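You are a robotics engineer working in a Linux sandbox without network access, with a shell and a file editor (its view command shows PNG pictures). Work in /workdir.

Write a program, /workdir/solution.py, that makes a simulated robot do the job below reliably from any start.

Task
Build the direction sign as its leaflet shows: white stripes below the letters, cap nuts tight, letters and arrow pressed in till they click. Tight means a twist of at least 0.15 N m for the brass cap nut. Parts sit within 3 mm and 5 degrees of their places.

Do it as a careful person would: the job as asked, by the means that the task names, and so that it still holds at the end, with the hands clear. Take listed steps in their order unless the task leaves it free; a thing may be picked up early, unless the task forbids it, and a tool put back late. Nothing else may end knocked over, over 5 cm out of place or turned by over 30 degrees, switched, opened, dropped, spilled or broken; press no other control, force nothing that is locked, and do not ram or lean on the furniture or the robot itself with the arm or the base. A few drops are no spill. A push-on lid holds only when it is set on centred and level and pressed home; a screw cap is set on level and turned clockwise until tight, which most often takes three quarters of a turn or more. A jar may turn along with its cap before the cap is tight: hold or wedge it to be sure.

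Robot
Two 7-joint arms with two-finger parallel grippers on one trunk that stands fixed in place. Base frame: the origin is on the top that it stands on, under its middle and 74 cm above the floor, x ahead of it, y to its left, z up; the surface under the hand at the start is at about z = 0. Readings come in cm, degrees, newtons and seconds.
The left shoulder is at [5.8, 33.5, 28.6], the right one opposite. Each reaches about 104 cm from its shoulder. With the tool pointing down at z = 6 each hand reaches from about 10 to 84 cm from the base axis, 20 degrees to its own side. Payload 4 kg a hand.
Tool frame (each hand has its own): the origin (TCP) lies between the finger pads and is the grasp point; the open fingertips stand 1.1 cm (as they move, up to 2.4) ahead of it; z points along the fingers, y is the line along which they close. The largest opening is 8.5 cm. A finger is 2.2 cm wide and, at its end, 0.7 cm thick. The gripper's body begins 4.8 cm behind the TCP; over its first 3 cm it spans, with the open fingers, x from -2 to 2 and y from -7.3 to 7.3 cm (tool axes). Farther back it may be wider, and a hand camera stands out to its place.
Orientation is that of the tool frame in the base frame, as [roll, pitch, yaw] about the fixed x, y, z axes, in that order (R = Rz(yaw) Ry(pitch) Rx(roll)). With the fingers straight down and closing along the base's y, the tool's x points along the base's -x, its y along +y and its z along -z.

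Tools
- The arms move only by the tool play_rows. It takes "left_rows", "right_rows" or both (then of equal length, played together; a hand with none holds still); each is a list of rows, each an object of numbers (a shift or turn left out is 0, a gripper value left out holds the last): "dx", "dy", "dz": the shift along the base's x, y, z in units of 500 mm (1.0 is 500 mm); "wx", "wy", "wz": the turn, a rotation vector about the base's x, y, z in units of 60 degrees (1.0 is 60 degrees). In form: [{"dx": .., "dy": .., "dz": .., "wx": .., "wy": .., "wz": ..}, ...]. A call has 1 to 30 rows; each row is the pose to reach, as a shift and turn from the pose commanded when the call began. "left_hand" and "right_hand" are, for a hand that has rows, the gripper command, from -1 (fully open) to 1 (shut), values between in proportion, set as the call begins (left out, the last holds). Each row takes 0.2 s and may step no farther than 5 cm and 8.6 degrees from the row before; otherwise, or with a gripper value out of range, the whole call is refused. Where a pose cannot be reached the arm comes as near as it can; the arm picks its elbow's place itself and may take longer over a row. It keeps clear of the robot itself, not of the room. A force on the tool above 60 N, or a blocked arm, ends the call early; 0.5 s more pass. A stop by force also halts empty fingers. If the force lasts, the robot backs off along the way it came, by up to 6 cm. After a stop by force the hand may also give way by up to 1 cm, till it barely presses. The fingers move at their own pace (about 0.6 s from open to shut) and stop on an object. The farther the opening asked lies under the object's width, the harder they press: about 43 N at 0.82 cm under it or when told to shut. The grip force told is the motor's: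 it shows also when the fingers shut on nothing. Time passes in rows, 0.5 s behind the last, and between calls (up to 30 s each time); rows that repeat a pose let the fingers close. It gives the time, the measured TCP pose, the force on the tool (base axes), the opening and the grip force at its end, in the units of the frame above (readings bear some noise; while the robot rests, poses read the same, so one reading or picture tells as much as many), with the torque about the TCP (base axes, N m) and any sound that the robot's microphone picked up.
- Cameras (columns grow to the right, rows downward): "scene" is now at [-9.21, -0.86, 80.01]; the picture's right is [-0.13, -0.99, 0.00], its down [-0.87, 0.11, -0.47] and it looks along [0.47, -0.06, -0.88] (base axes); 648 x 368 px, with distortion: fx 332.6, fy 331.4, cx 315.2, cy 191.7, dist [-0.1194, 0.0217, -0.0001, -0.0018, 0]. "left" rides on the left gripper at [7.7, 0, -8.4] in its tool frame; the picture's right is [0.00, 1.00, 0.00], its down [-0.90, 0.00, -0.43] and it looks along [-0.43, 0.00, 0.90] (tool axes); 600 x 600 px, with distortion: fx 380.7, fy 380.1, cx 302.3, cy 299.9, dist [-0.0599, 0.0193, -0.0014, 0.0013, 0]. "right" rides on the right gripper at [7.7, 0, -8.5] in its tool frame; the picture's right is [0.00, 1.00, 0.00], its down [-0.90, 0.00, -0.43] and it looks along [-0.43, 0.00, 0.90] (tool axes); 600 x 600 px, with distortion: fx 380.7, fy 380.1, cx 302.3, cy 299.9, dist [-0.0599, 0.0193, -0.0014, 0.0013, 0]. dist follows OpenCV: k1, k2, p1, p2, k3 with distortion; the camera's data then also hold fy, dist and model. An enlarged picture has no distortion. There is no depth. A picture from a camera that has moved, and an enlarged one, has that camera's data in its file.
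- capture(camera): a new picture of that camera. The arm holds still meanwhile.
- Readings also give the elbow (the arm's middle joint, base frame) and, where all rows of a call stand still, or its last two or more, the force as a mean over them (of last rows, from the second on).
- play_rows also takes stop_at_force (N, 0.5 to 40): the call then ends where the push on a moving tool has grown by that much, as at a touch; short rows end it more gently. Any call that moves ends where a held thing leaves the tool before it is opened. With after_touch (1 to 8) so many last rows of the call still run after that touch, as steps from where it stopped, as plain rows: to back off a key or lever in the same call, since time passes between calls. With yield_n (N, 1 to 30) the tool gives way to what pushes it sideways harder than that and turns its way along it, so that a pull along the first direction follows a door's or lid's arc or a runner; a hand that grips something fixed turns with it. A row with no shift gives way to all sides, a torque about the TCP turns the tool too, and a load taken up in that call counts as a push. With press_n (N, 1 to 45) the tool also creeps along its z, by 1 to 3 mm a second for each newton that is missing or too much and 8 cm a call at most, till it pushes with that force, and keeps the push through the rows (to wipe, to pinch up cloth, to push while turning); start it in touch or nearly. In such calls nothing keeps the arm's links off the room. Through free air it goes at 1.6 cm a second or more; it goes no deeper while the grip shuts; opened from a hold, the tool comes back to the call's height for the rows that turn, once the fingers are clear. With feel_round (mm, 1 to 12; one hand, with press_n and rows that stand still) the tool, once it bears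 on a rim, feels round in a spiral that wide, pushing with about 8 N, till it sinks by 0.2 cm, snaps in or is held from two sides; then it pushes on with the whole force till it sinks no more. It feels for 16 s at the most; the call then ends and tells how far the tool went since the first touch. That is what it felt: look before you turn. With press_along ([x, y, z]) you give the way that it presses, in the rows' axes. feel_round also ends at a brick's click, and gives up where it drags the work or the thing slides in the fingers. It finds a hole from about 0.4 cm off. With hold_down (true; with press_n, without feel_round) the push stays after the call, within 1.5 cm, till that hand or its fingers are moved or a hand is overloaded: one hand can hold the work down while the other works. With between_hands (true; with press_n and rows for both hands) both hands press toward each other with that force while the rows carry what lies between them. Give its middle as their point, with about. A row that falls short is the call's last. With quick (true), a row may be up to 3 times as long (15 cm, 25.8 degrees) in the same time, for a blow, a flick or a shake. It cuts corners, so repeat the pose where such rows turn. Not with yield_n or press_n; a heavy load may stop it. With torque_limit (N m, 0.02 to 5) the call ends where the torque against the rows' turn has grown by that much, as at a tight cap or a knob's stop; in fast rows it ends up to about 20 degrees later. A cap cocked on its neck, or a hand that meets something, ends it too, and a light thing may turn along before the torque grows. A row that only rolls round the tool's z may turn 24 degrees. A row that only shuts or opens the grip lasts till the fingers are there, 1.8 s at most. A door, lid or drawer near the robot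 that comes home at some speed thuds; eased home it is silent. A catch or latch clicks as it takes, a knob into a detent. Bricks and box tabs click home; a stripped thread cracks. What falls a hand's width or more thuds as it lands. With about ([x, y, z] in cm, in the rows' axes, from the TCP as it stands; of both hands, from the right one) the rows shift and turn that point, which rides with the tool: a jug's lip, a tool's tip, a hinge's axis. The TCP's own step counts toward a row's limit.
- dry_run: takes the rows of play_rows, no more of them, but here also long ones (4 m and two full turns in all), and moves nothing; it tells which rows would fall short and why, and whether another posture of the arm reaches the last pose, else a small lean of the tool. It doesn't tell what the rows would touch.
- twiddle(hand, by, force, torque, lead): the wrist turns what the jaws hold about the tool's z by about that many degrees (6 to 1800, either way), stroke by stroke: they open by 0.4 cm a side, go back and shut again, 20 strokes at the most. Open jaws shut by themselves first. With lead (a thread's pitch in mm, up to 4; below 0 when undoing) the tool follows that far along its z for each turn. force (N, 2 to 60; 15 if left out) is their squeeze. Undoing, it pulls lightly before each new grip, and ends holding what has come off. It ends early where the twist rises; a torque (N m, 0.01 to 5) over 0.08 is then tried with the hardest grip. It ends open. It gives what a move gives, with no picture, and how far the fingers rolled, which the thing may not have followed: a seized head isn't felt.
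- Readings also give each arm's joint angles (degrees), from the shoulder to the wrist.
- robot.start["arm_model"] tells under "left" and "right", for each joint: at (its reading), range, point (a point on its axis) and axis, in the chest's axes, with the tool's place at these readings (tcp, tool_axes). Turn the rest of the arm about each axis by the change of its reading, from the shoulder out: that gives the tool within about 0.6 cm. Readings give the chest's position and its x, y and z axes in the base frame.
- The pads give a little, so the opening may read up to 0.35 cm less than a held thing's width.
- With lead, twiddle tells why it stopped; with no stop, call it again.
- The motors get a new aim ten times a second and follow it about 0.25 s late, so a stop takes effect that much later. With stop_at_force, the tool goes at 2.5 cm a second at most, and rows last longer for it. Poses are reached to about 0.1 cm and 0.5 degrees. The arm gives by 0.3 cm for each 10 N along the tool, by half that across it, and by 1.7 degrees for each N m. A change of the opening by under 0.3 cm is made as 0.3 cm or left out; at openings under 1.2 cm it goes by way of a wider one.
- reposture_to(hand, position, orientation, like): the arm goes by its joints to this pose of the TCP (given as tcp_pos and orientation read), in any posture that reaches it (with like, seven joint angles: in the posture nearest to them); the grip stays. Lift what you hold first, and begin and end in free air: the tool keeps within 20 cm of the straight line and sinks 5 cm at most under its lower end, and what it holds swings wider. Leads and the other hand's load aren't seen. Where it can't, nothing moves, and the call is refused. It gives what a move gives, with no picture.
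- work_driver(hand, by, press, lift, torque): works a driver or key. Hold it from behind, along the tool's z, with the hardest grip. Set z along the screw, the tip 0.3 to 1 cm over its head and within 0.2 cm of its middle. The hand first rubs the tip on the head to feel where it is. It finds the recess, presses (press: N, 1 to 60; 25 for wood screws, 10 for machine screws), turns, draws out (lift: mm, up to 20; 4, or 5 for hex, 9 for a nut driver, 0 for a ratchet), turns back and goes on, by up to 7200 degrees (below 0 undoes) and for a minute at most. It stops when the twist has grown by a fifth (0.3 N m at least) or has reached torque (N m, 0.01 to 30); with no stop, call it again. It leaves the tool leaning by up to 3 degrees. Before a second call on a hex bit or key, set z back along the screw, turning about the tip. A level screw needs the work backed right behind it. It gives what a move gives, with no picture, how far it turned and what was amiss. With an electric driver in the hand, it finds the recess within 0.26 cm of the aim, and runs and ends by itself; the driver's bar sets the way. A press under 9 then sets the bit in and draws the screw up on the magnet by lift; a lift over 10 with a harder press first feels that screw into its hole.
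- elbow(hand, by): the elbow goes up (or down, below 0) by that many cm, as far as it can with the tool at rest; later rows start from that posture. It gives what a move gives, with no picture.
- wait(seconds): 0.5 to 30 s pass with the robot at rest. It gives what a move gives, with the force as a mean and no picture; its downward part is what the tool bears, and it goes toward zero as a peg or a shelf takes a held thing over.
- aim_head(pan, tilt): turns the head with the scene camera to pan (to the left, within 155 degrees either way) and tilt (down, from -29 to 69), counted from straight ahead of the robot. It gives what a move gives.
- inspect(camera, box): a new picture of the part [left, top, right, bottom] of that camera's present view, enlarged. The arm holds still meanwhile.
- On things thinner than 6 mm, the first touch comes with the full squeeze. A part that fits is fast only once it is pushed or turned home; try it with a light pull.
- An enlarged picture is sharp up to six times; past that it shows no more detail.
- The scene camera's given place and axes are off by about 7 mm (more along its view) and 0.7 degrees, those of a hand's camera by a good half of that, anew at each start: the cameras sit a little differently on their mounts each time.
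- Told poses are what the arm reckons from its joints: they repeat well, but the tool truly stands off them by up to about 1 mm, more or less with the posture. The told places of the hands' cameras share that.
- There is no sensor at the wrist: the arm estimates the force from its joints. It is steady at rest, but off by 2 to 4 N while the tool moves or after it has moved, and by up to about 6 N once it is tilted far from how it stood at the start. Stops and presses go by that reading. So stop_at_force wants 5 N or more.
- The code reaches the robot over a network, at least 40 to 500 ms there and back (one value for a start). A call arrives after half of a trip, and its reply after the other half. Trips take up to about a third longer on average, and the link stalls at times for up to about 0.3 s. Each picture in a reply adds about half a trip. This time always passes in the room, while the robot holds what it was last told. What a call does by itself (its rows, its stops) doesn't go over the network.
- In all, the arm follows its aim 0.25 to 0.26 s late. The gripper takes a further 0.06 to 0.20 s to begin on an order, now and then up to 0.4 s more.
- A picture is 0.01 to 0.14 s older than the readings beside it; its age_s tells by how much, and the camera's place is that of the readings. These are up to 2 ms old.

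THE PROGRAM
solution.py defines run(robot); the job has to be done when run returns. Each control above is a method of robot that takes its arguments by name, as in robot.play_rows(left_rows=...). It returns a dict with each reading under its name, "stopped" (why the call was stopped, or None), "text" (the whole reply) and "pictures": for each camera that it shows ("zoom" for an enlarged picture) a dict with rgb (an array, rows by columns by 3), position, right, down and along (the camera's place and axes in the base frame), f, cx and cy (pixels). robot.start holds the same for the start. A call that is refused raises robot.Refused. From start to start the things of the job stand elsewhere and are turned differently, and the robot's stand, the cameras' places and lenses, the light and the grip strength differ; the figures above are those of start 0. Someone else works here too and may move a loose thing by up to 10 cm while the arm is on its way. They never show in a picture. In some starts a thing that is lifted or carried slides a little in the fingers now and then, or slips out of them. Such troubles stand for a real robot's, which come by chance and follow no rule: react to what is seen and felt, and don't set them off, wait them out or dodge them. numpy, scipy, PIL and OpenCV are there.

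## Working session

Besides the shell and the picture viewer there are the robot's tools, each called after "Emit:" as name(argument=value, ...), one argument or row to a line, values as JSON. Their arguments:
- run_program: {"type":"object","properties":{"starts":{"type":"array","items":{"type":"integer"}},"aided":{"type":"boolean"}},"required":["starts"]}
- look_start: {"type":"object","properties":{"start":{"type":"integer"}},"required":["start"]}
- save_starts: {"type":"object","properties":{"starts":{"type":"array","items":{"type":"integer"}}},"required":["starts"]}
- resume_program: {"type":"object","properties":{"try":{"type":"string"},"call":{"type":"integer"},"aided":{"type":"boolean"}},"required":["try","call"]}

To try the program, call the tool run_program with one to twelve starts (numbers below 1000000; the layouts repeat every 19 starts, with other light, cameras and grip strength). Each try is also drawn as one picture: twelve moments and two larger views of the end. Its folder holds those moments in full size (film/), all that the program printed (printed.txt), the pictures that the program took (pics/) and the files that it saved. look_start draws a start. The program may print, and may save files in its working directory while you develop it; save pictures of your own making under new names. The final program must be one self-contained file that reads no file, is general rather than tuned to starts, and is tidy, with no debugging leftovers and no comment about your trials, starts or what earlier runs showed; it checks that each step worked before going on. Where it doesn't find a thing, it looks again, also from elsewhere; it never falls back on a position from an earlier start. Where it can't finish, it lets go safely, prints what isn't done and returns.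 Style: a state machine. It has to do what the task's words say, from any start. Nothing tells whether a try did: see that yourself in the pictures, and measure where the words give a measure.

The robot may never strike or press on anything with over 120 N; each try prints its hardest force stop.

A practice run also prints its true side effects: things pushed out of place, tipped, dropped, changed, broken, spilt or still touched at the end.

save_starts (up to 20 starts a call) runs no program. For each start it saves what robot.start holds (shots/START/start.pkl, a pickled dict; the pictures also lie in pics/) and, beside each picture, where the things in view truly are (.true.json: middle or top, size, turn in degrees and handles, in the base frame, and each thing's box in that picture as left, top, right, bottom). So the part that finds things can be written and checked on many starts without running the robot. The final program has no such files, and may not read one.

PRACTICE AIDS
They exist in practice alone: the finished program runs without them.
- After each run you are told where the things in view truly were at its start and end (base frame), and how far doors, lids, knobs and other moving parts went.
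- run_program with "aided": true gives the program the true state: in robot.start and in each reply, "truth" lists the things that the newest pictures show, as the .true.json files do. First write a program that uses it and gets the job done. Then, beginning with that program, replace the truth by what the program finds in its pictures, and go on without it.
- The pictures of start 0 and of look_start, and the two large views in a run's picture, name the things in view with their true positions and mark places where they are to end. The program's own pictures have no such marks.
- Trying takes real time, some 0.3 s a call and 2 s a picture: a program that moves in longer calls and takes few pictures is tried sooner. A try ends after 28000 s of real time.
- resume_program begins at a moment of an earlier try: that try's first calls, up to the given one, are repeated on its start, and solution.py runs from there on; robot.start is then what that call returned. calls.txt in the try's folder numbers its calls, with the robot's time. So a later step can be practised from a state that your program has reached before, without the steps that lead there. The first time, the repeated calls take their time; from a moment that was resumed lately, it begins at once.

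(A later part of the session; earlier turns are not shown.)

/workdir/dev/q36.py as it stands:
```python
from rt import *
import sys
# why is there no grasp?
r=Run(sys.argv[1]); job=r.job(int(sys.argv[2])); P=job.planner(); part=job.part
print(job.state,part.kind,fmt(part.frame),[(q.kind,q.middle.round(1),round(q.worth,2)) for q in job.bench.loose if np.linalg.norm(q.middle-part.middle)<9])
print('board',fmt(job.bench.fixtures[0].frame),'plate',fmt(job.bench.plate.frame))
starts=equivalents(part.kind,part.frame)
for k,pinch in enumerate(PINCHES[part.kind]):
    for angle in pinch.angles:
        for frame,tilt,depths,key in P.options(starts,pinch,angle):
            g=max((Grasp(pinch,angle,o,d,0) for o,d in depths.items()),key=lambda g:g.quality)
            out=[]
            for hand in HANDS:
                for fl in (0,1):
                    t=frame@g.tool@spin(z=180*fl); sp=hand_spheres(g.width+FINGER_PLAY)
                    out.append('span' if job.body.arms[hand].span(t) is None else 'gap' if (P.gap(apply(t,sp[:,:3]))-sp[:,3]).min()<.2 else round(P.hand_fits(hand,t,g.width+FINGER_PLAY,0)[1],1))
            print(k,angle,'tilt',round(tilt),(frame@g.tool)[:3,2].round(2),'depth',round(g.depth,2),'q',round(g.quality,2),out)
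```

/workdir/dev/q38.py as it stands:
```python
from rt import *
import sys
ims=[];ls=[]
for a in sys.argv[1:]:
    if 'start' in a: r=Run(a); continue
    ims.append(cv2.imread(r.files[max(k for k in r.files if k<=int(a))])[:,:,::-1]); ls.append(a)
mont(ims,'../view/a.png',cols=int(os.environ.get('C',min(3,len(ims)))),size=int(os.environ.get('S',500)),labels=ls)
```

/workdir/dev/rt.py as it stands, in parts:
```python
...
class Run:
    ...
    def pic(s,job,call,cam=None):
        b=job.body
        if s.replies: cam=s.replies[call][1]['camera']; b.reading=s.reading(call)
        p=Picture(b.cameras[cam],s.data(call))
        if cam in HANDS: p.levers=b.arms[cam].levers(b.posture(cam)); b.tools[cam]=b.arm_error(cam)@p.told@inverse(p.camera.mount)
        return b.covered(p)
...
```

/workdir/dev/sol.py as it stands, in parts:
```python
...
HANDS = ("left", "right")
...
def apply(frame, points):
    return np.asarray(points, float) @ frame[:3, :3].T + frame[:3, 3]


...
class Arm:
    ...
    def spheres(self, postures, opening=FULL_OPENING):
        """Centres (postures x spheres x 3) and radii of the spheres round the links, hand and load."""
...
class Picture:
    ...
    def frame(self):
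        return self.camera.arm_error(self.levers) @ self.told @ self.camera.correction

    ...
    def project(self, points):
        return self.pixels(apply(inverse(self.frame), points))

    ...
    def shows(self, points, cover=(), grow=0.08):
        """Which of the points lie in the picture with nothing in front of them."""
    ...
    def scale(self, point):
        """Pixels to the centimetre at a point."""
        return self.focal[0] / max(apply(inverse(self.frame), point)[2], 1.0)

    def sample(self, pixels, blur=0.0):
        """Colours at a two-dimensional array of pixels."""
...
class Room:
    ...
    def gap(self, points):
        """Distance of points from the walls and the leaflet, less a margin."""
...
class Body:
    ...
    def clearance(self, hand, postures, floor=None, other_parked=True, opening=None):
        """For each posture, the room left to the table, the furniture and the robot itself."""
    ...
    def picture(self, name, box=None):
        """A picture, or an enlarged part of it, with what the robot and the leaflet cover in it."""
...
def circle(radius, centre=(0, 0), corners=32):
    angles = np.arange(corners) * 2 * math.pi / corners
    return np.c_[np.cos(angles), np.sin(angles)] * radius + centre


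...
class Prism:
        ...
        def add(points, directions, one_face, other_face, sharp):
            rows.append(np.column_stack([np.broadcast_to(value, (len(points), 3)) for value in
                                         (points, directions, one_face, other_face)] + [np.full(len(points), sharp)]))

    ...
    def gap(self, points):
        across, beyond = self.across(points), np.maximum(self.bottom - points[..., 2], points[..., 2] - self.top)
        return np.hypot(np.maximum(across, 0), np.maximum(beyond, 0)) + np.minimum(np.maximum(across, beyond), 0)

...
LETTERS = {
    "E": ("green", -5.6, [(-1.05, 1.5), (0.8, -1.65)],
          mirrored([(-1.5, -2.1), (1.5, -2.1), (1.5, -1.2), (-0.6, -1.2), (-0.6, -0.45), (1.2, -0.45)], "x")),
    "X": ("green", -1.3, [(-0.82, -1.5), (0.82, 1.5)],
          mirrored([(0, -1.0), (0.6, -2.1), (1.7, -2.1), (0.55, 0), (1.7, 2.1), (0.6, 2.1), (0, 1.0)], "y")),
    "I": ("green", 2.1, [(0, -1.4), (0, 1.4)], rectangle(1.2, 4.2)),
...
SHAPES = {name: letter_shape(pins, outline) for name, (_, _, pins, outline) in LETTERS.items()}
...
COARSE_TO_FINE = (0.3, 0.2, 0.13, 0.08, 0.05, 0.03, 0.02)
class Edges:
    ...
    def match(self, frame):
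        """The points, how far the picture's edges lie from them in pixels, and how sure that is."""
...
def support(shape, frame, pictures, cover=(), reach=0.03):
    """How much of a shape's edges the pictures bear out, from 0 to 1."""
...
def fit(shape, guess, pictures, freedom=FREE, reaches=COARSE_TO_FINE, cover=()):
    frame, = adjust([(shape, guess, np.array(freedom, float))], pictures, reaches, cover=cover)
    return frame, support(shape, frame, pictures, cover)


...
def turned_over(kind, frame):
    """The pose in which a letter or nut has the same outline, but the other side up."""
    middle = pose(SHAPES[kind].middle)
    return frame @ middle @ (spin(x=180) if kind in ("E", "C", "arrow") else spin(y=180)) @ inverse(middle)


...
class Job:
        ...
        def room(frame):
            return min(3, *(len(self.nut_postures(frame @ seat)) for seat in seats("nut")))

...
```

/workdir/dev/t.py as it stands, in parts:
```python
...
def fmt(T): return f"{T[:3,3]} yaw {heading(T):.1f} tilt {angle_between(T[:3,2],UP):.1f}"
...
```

View /workdir/view/a.png

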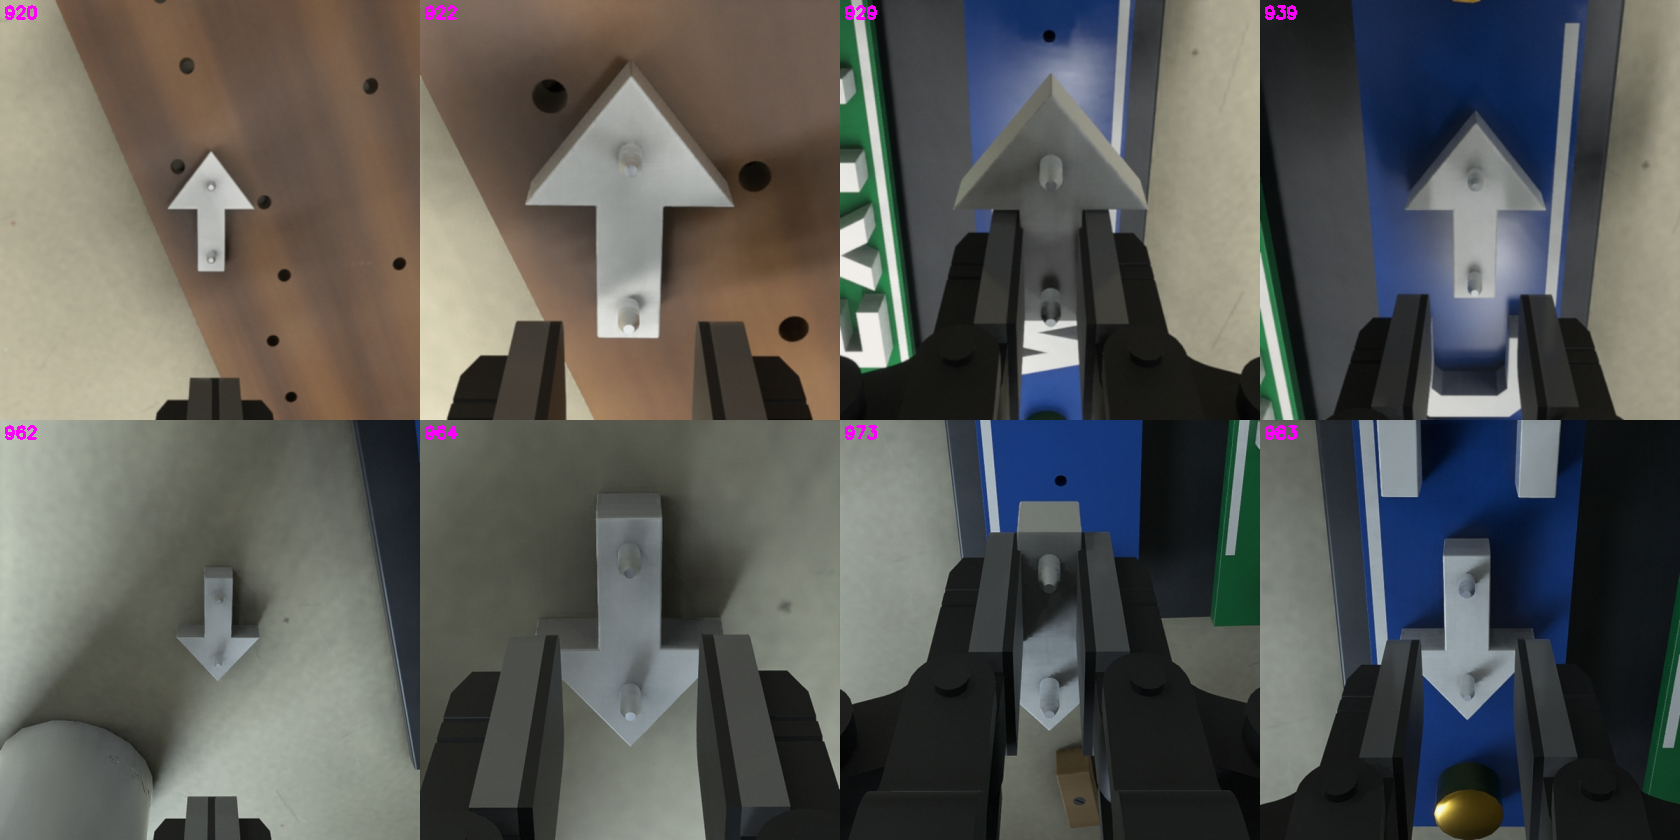

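```bash
cd /workdir/dev && cat > q39.py <<'E'
from rt import *
import sys,re
sol.DEBUG_LEVEL=0
def rough(kind,frame,picture):
    spots=np.concatenate([circle(r,corners=16) for r in (0.08,0.16,0.24,0.32)]); basis=np.c_[spots,np.ones(len(spots))]
    out=[]
    for pin in LETTERS[kind][2]:
        pts=apply(frame,np.c_[spots+pin,np.zeros(len(spots))])
        if picture.shows(pts).all():
            logs=np.log(picture.sample(picture.project(pts)[None],max(0.5,0.03*picture.scale(pts[0])))[0].mean(axis=1)+8)
            out.append(np.std(logs-basis@np.linalg.lstsq(basis,logs,rcond=None)[0]))
    return out
U=[];D=[]
for d in sorted(glob.glob('../runs/021_*')+glob.glob('../runs/022_*')):
    r=Run(d[8:]); seen=set()
    for l in open(d+'/log.txt'):
        m=re.match(r'\[(\d+) \d+s\] (refined|seated) (\w+) ',l)
        if not m or m[3] not in LETTERS or m[3]=='I': continue
        c=int(m[1]); kind=m[3]
        nxt=[s for s in r.states if s>=c]
        if not nxt: continue
        job=r.job(nxt[0]); 
        if job.part is None or job.part.kind!=kind: continue
        f=job.part.frame if m[2]=='refined' else job.bench.plate.frame@job.seat
        key=(kind,*f[:3,3].round(0))
        if key in seen or abs(f[2,2])<.7: continue
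        seen.add(key); p=r.pic(job,c)
        if m[2]=='seated':
            f,s=fit(SHAPES[kind],f,[p],(.1,.1,.3,1,1,1),COARSE_TO_FINE[2:])
        if support(SHAPES[kind],f,[p])<.5: continue
        tr=[t for t in r.replies[c][2]['truth'] if t['name'].endswith(('letter '+kind.lower(),) if kind!='arrow' else 'arrow') ]
        g=f if f[2,2]<0 else turned_over(kind,f)
        v=rough(kind,g,p)
        if not tr: tilt=None
        else: tilt=tr[0].get('tilt')
        if tilt is not None and tilt<60: U.append((np.round(v,3).tolist(),d[8:],c,kind))
        else: print(d[8:],c,m[2],kind,'tilt',tilt,np.round(v,3))
print(len(U),sum(len(u[0])==0 for u in U),sum(len(u[0])==1 for u in U))
print(*sorted(U,key=lambda u:-min(u[0],default=0))[:6],sep='\n'); print(*sorted(U,key=lambda u:-max(u[0],default=0))[:6],sep='\n')
E
python3 q39.py 2>&1 | tail -50
```

```text
021_start10 907 refined C tilt None [0.006 0.01 ]
021_start10 925 seated C tilt None [0.004 0.008]
021_start10 940 refined arrow tilt None [0.01  0.003]
021_start10 961 seated arrow tilt None [0.008 0.007]
021_start11 774 refined arrow tilt None [0.005 0.007]
021_start11 793 seated arrow tilt None [0.005 0.019]
021_start14 808 refined arrow tilt None [0.003 0.005]
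021_start14 836 seated arrow tilt None [0.005 0.005]
021_start17 747 refined C tilt None [0.003 0.01 ]
021_start17 765 seated C tilt None [0.002 0.006]
021_start17 779 refined arrow tilt None [0.003 0.003]
021_start17 801 seated arrow tilt None [0.005 0.003]
021_start18 718 refined C tilt None [0.003 0.012]
021_start18 736 seated C tilt None [0.003 0.004]
021_start18 751 refined arrow tilt None [0.007 0.004]
021_start18 773 seated arrow tilt None [0.006 0.01 ]
022_start12 1009 refined E tilt 180 [0.089 0.102]
022_start13 1357 refined X tilt 180 [0.085 0.051]
022_start13 1638 refined T tilt 90 [0.006 0.159]
022_start15 728 refined X tilt None [0.117 0.108]
022_start15 882 refined C tilt None [0.003 0.003]
022_start15 927 refined arrow tilt None [0.002 0.007]
022_start15 964 refined arrow tilt 180 [0.035 0.053]
022_start15 983 seated arrow tilt 180 [0.122 0.085]
022_start2 649 refined X tilt None [0.093 0.069]
022_start2 781 refined W tilt 180 [0.087 0.036]
022_start2 784 refined W tilt 180 [0.179 0.057]
022_start2 922 refined arrow tilt 180 [0.094 0.04 ]
022_start2 939 seated arrow tilt 180 [0.13  0.082]
022_start2 947 seated arrow tilt 180 [0.127 0.103]
022_start4 1186 refined E tilt 180 [0.059 0.082]
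022_start4 1199 refined E tilt 180 [0.142 0.191]
022_start4 1214 refined E tilt 180 [0.155 0.209]
022_start4 1256 refined E tilt 180 [0.049 0.05 ]
022_start4 1304 refined E tilt 180 [0.147 0.195]
022_start4 1435 refined W tilt 180 [0.032 0.04 ]
022_start4 1440 refined W tilt 180 [0.058 0.055]
148 0 4
([0.021, 0.013], '022_start13', 1397, 'X')
([0.027, 0.01], '022_start12', 1253, 'arrow')
([0.009], '021_start13', 739, 'T')
([0.009], '021_start18', 649, 'T')
([0.008, 0.011], '021_start11', 631, 'E')
([0.01, 0.008], '022_start13', 2095, 'arrow')
([0.006, 0.031], '022_start2', 739, 'T')
([0.027, 0.01], '022_start12', 1253, 'arrow')
([0.002, 0.026], '021_start13', 751, 'W')
([0.021, 0.006], '021_start1', 1099, 'arrow')
([0.021, 0.006], '021_start11', 709, 'W')
([0.021, 0.004], '021_start11', 730, 'W')
```

```bash
cd /workdir/dev && python3 q36.py 022_start5 337 | cut -c1-200| head -9; S=420 C=4 python3 q38.py 022_start5 336 022_start13 760 762 1437 1638 022_start9 711 713 022_start4 595; W=130 ./L 022_start4 575 1800 "TROUBLE|TESTDROP" | awk '{k=$3 $4 $5 $6 $7 $8; if (k!=p) print; p=k}' | head -24
```

```text
look green [ 37.624 -37.682  -0.224] yaw 0.5 tilt 2.1 [('green', array([ 37.6, -37.7,   0.1]), 1.0)]
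board [36.725 18.992 -0.155] yaw -0.1 tilt 0.1 plate [ 34.957 -18.536  -0.078] yaw -87.2 tilt 0.1
0 0 tilt 2 [ 0.    0.04 -1.  ] depth -0.9 q 0.0 ['span', 'span', 0.3, 0.1]
0 12 tilt 12 [-0.21  0.03 -0.98] depth -1.15 q 0.0 ['span', 'span', 0.5, 0.0]
0 -12 tilt 12 [ 0.21  0.04 -0.98] depth -1.15 q 0.0 ['span', 'span', 3.0, 3.0]
0 24 tilt 24 [-0.41  0.03 -0.91] depth -1.5 q 0.0 ['span', 'span', 0.5, 0.0]
0 -24 tilt 24 [ 0.41  0.04 -0.91] depth -1.5 q 0.0 ['span', 'span', 'span', 'span']
1 0 tilt 2 [ 0.    0.04 -1.  ] depth -0.9 q 0.0 ['span', 'span', 0.5, 0.0]
1 12 tilt 12 [-0.21  0.03 -0.98] depth -1.15 q 0.0 ['span', 'span', 0.5, 0.0]
[586 1288s] TESTDROP I [45.9 25.1 15. ]
[586 1288s] TROUBLE test drop [45.9 25. 15. ] 8.4
[621 1389s] TROUBLE no camera gets a view of the place [57.5 20.7 23.4] 0.0
[1164 3006s] TESTDROP E [20.1 -2. 13.6]
[1164 3006s] TROUBLE test drop [20.2 -2. 13.5] 8.43
[1259 3235s] TROUBLE the E can be neither taken nor pushed from where it lies [21. -1.7 6.4] 5.04
[1330 3419s] TESTDROP X [20.7 3.4 10.4]
[1330 3419s] TROUBLE test drop [20.7 3.3 10.4] 8.37
[1407 3560s] TESTDROP W [26. 0.6 14.1]
[1407 3560s] TROUBLE test drop [26. 0.5 14.1] 8.37
[1416 3576s] TROUBLE the W is not in its seat [23.5 3.8 18.3] 0.0
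[1450 3654s] TROUBLE the pictures do not agree on how the W lies [17.6 -3.8 5.8] 5.04
[1723 4292s] TROUBLE the fingers touched something [19.9 39. 4.6] 2.04
[1730 4303s] TROUBLE the fingers touched something [20. 39. 4.6] 2.04
[1751 4329s] TROUBLE the fingers touched something [19.9 39.1 4.6] 2.04
[1758 4340s] TROUBLE the fingers touched something [19.8 39. 4.6] 2.04
[1786 4376s] TROUBLE the fingers touched something [19.6 39.1 4.6] 2.04
```

View /workdir/view/a.png

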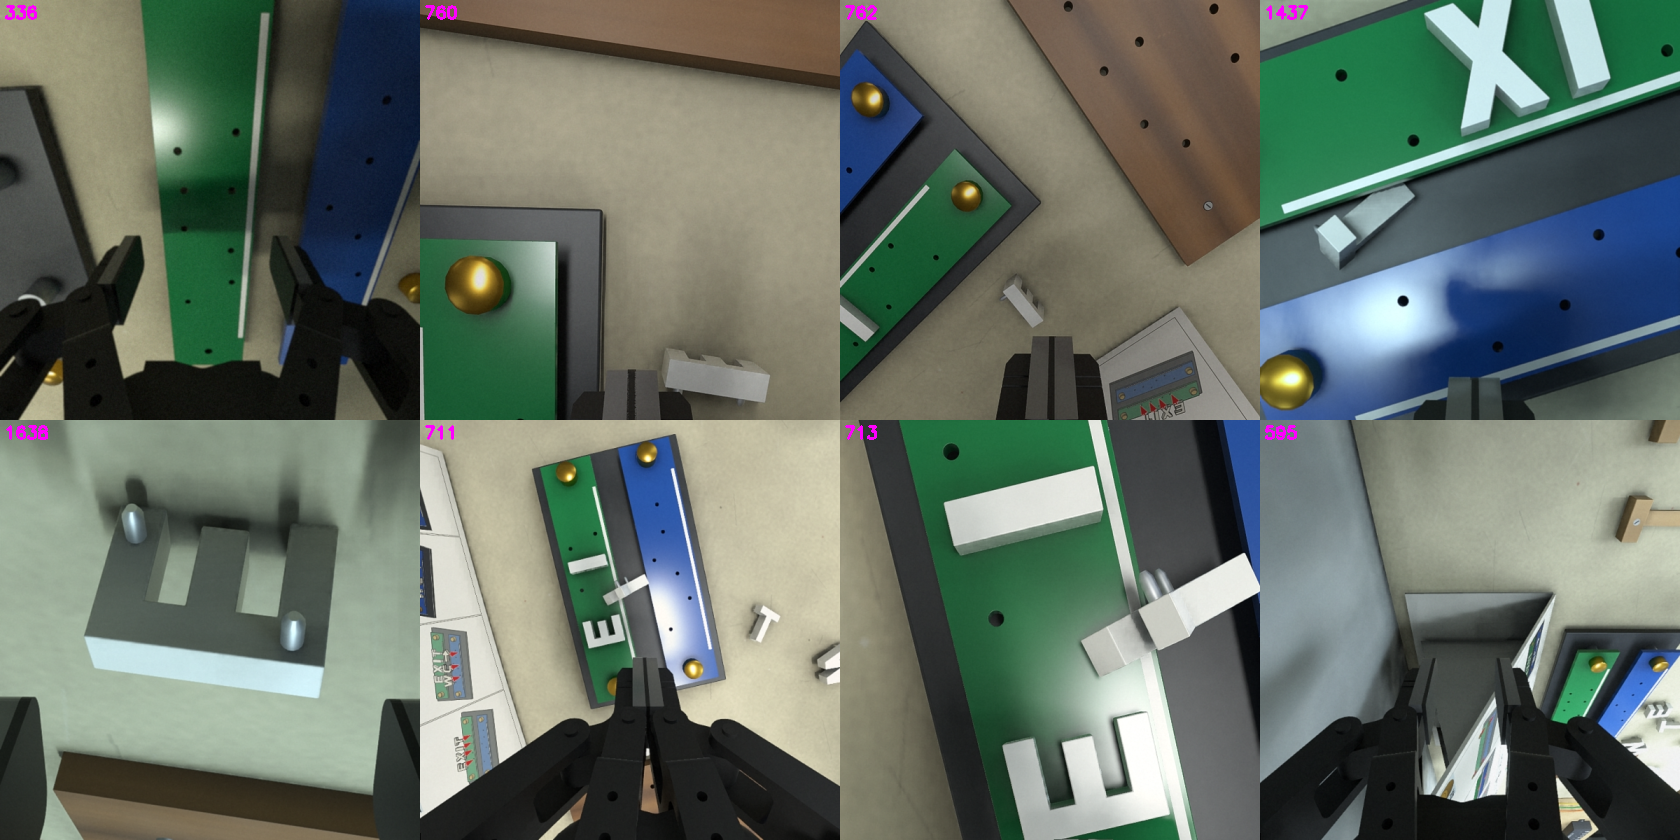

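```bash
cd /workdir/dev && W=260 ./L 022_start9 764 768; python3 - <<'E'
from rt import *
r=Run('022_start9'); job=r.job(768); b=job.body
for c in (764,765,766,767):
    n,k,rep=r.replies[c]
    if 'clock' in rep and 'left_tcp_pos' in rep:
        for h in HANDS:
            if h+'_rows' in k or k.get('hand')==h:
                q=np.array(rep[h+'_joint angles']); b.reading=rep
                ce,ra=b.arms[h].spheres(q); g=b.room.gap(ce)[0]-ra
                print(c,n,h,rep[h+'_tcp_pos'],q,rep[h+'_force'],rep[h+'_elbow'],'clear',b.clearance(h,q[None],None,False).round(1),'room',g.min().round(1),g.argmin(),ce[0,g.argmin()].round(1))
print(fmt(b.room.leaflet),b.room.table)
E
W=170 ./L 022_start5 229 290 "refined|in hand|inserted|felt|seat |TROUB|gripped" | head -12;  W=170 ./L 022_start9 231 252 "refined|TROUB|gripped|plan|TEST"
```

```text
[765 1433s] seen right
[767 1442s] > play_rows ['stops so far: 1', 'stopped in row 16 (right hand): the arm was blocked; the commanded pose is now the measured one']
[767 1442s] TROUBLE the right arm was stopped: stopped in row 16 (right hand): the arm was blocked; the commanded pose is now the measured one [23.9 32.9 58.2] 0.0
[767 1442s] == recover left cpu 161
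[767 1442s] == choose left cpu 161
[768 1444s] > play_rows ['stops so far: 2', 'stopped in row 3 (right hand): the arm was blocked; the commanded pose is now the measured one']
[768 1444s] TROUBLE the right hand fell short of its pose: stopped in row 3 (right hand): the arm was blocked; the commanded pose is now the measured one [23.9 32.9 58.2] 0.0
[768 1444s] == recover left cpu 161
[768 1444s] == choose left cpu 161
764 play_rows right [8.64, -58.13, 22.89] [-31.6  -8.9  31.1 131.5  23.6  53.8  93.7] [1.1, 0.0, -0.5] [0.4, -30.3, 70.19] clear [9.7] room 9.4 21 [ 13.7 -61.4  27.4]
766 play_rows right [51.43, -49.81, 39.08] [ -3.1  16.6   5.8  75.5  19.6  80.8 114.4] [-2.7, -0.9, -1.6] [18.08, -34.19, 68.9] clear [14.5] room 14.1 21 [ 56.7 -46.4  43.2]
767 play_rows right [67.09, 7.72, 28.51] [ 37.7  57.3 -11.9  22.   25.5  88.4 135.4] [1.1, -2.7, 0.8] [34.3, -11.82, 51.39] clear [2.7] room 2.7 18 [68.  8. 39.]
[ 53.8  -14.08   0.  ] yaw 0.0 tilt 0.0 (array([ -5.919, -74.48 ]), array([74.381, 51.02 ]))
[234 528s] refined barrel [31.267 1.869 0.858] [ 0. -0.02 -0.04 -0.21 0.04 -0. ] [0.76 0.67] [-31.] 0 0 tilt 0
[237 533s] gripped 1.89 48.7 [-0.4 -1.4 -0.1] [-0.038 -0.005 -0.04 0.11 0.245 -0.1 ]
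[241 541s] in hand barrel [ 0.255 0.02 0.032 -0.025 -2.7 0. ] 0.82 opening 1.89
[245 545s] in hand barrel [-0.007 0.005 0.004 0.048 0.323 -0. ] 0.76 opening 1.89
[246 545s] seat stud [ 0.007 0.01 0. -0.001 0.001 -0. ] 0.82
[247 548s] over the seat [ 0.014 -0.008 -0.046 0.069 -0.091 -0.2 ] [-0.1 -3.2 -2.2]
[248 550s] inserted barrel height 3.166 True [-0.3 -3.7 -0.7] [-0.012 -0.001 0.001 0.069 -0.191 -0.2 ]
[249 567s] felt 3.176 [ 1.9 -4.3 4.6] [-0.246 -0.275 0.012 -0.169 0.408 1.199]
[252 570s] in hand barrel [ 0.12 0.006 0.118 0.081 -0.772 -0. ] 0.82 opening 1.89
[256 574s] in hand barrel [-0.06 0.009 -0.051 -0.043 0.399 -0. ] 0.73 opening 1.89
[257 574s] seat stud [-0.001 0.009 0. -0.001 0. -0. ] 0.84
[258 577s] over the seat [-0.01 -0.037 0.061 -0.052 -0.239 -0.198] [ 0.4 -2.9 -2.2]
[231 417s] refined green [ 37.053 -42.999 1.909] [ 0.03 -0.03 0.07 -0.28 0.14 0. ] [0.8 0.77] [208.] 0 0 tilt 0
[234 422s] gripped 5.8 40.3 [ 0.1 -1.9 -0.2] [ 0.005 -0.014 -0.011 -0.193 0.314 -0.226]
[237 426s] TESTDROP green [ 37.5 -35.8 13.8]
[237 426s] TROUBLE test drop [ 37.4 -35.8 13.8] 8.44
[241 430s] plan green [ 37.3 -36. 0.2] right final [ 38.7 -13.7 3. ] 0 cost 2.1 grasp 5.8 0 0 -0.0 0.5
[243 432s] plan green [ 37.3 -36. 0.3] right final [ 38.7 -13.7 3. ] 0 cost 2.1 grasp 5.8 0 0 0.05 0.5
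[246 436s] refined green [ 37.322 -36.023 0.371] [ 0. -0.05 0.08 -0.23 0.01 0.04] [0.79 0.82] [223.] 0 0 tilt 2
[249 440s] gripped 0.0 30.8 [-2.5 8.4 16.9] [ 0.275 -0.396 -0.743 0.626 0.238 0.006]
[249 440s] TROUBLE the fingers missed the green [ 37.6 -35.5 3. ] 0.0
```

```bash
cd /workdir && wc -l src/*.py && cat mk.sh
```

```text
    78 src/00_debug.py
    97 src/10_geometry.py
   150 src/20_arm.py
   130 src/25_pictures.py
   374 src/30_body.py
   196 src/40_shapes.py
   145 src/45_fitting.py
   155 src/50_bench.py
   264 src/55_grasps.py
    93 src/60_finding.py
   160 src/62_small.py
   229 src/70_eyes.py
   140 src/75_watching.py
   537 src/80_job.py
  2748 total
#!/bin/bash
# ./mk.sh [exp.py]: debug build; ./mk.sh -f: final build without the DEBUG lines
cd /workdir
if [ "$1" = -f ]; then cat src/[1-9]*.py | grep -v '^ *DEBUG' > solution.py
else cat src/[1-9]*.py src/00_debug.py > solution.py; cp solution.py dev/sol.py; for f in "$@"; do cat "$f" >> solution.py; done; fi
python3 -m py_compile solution.py && wc -l solution.py
```

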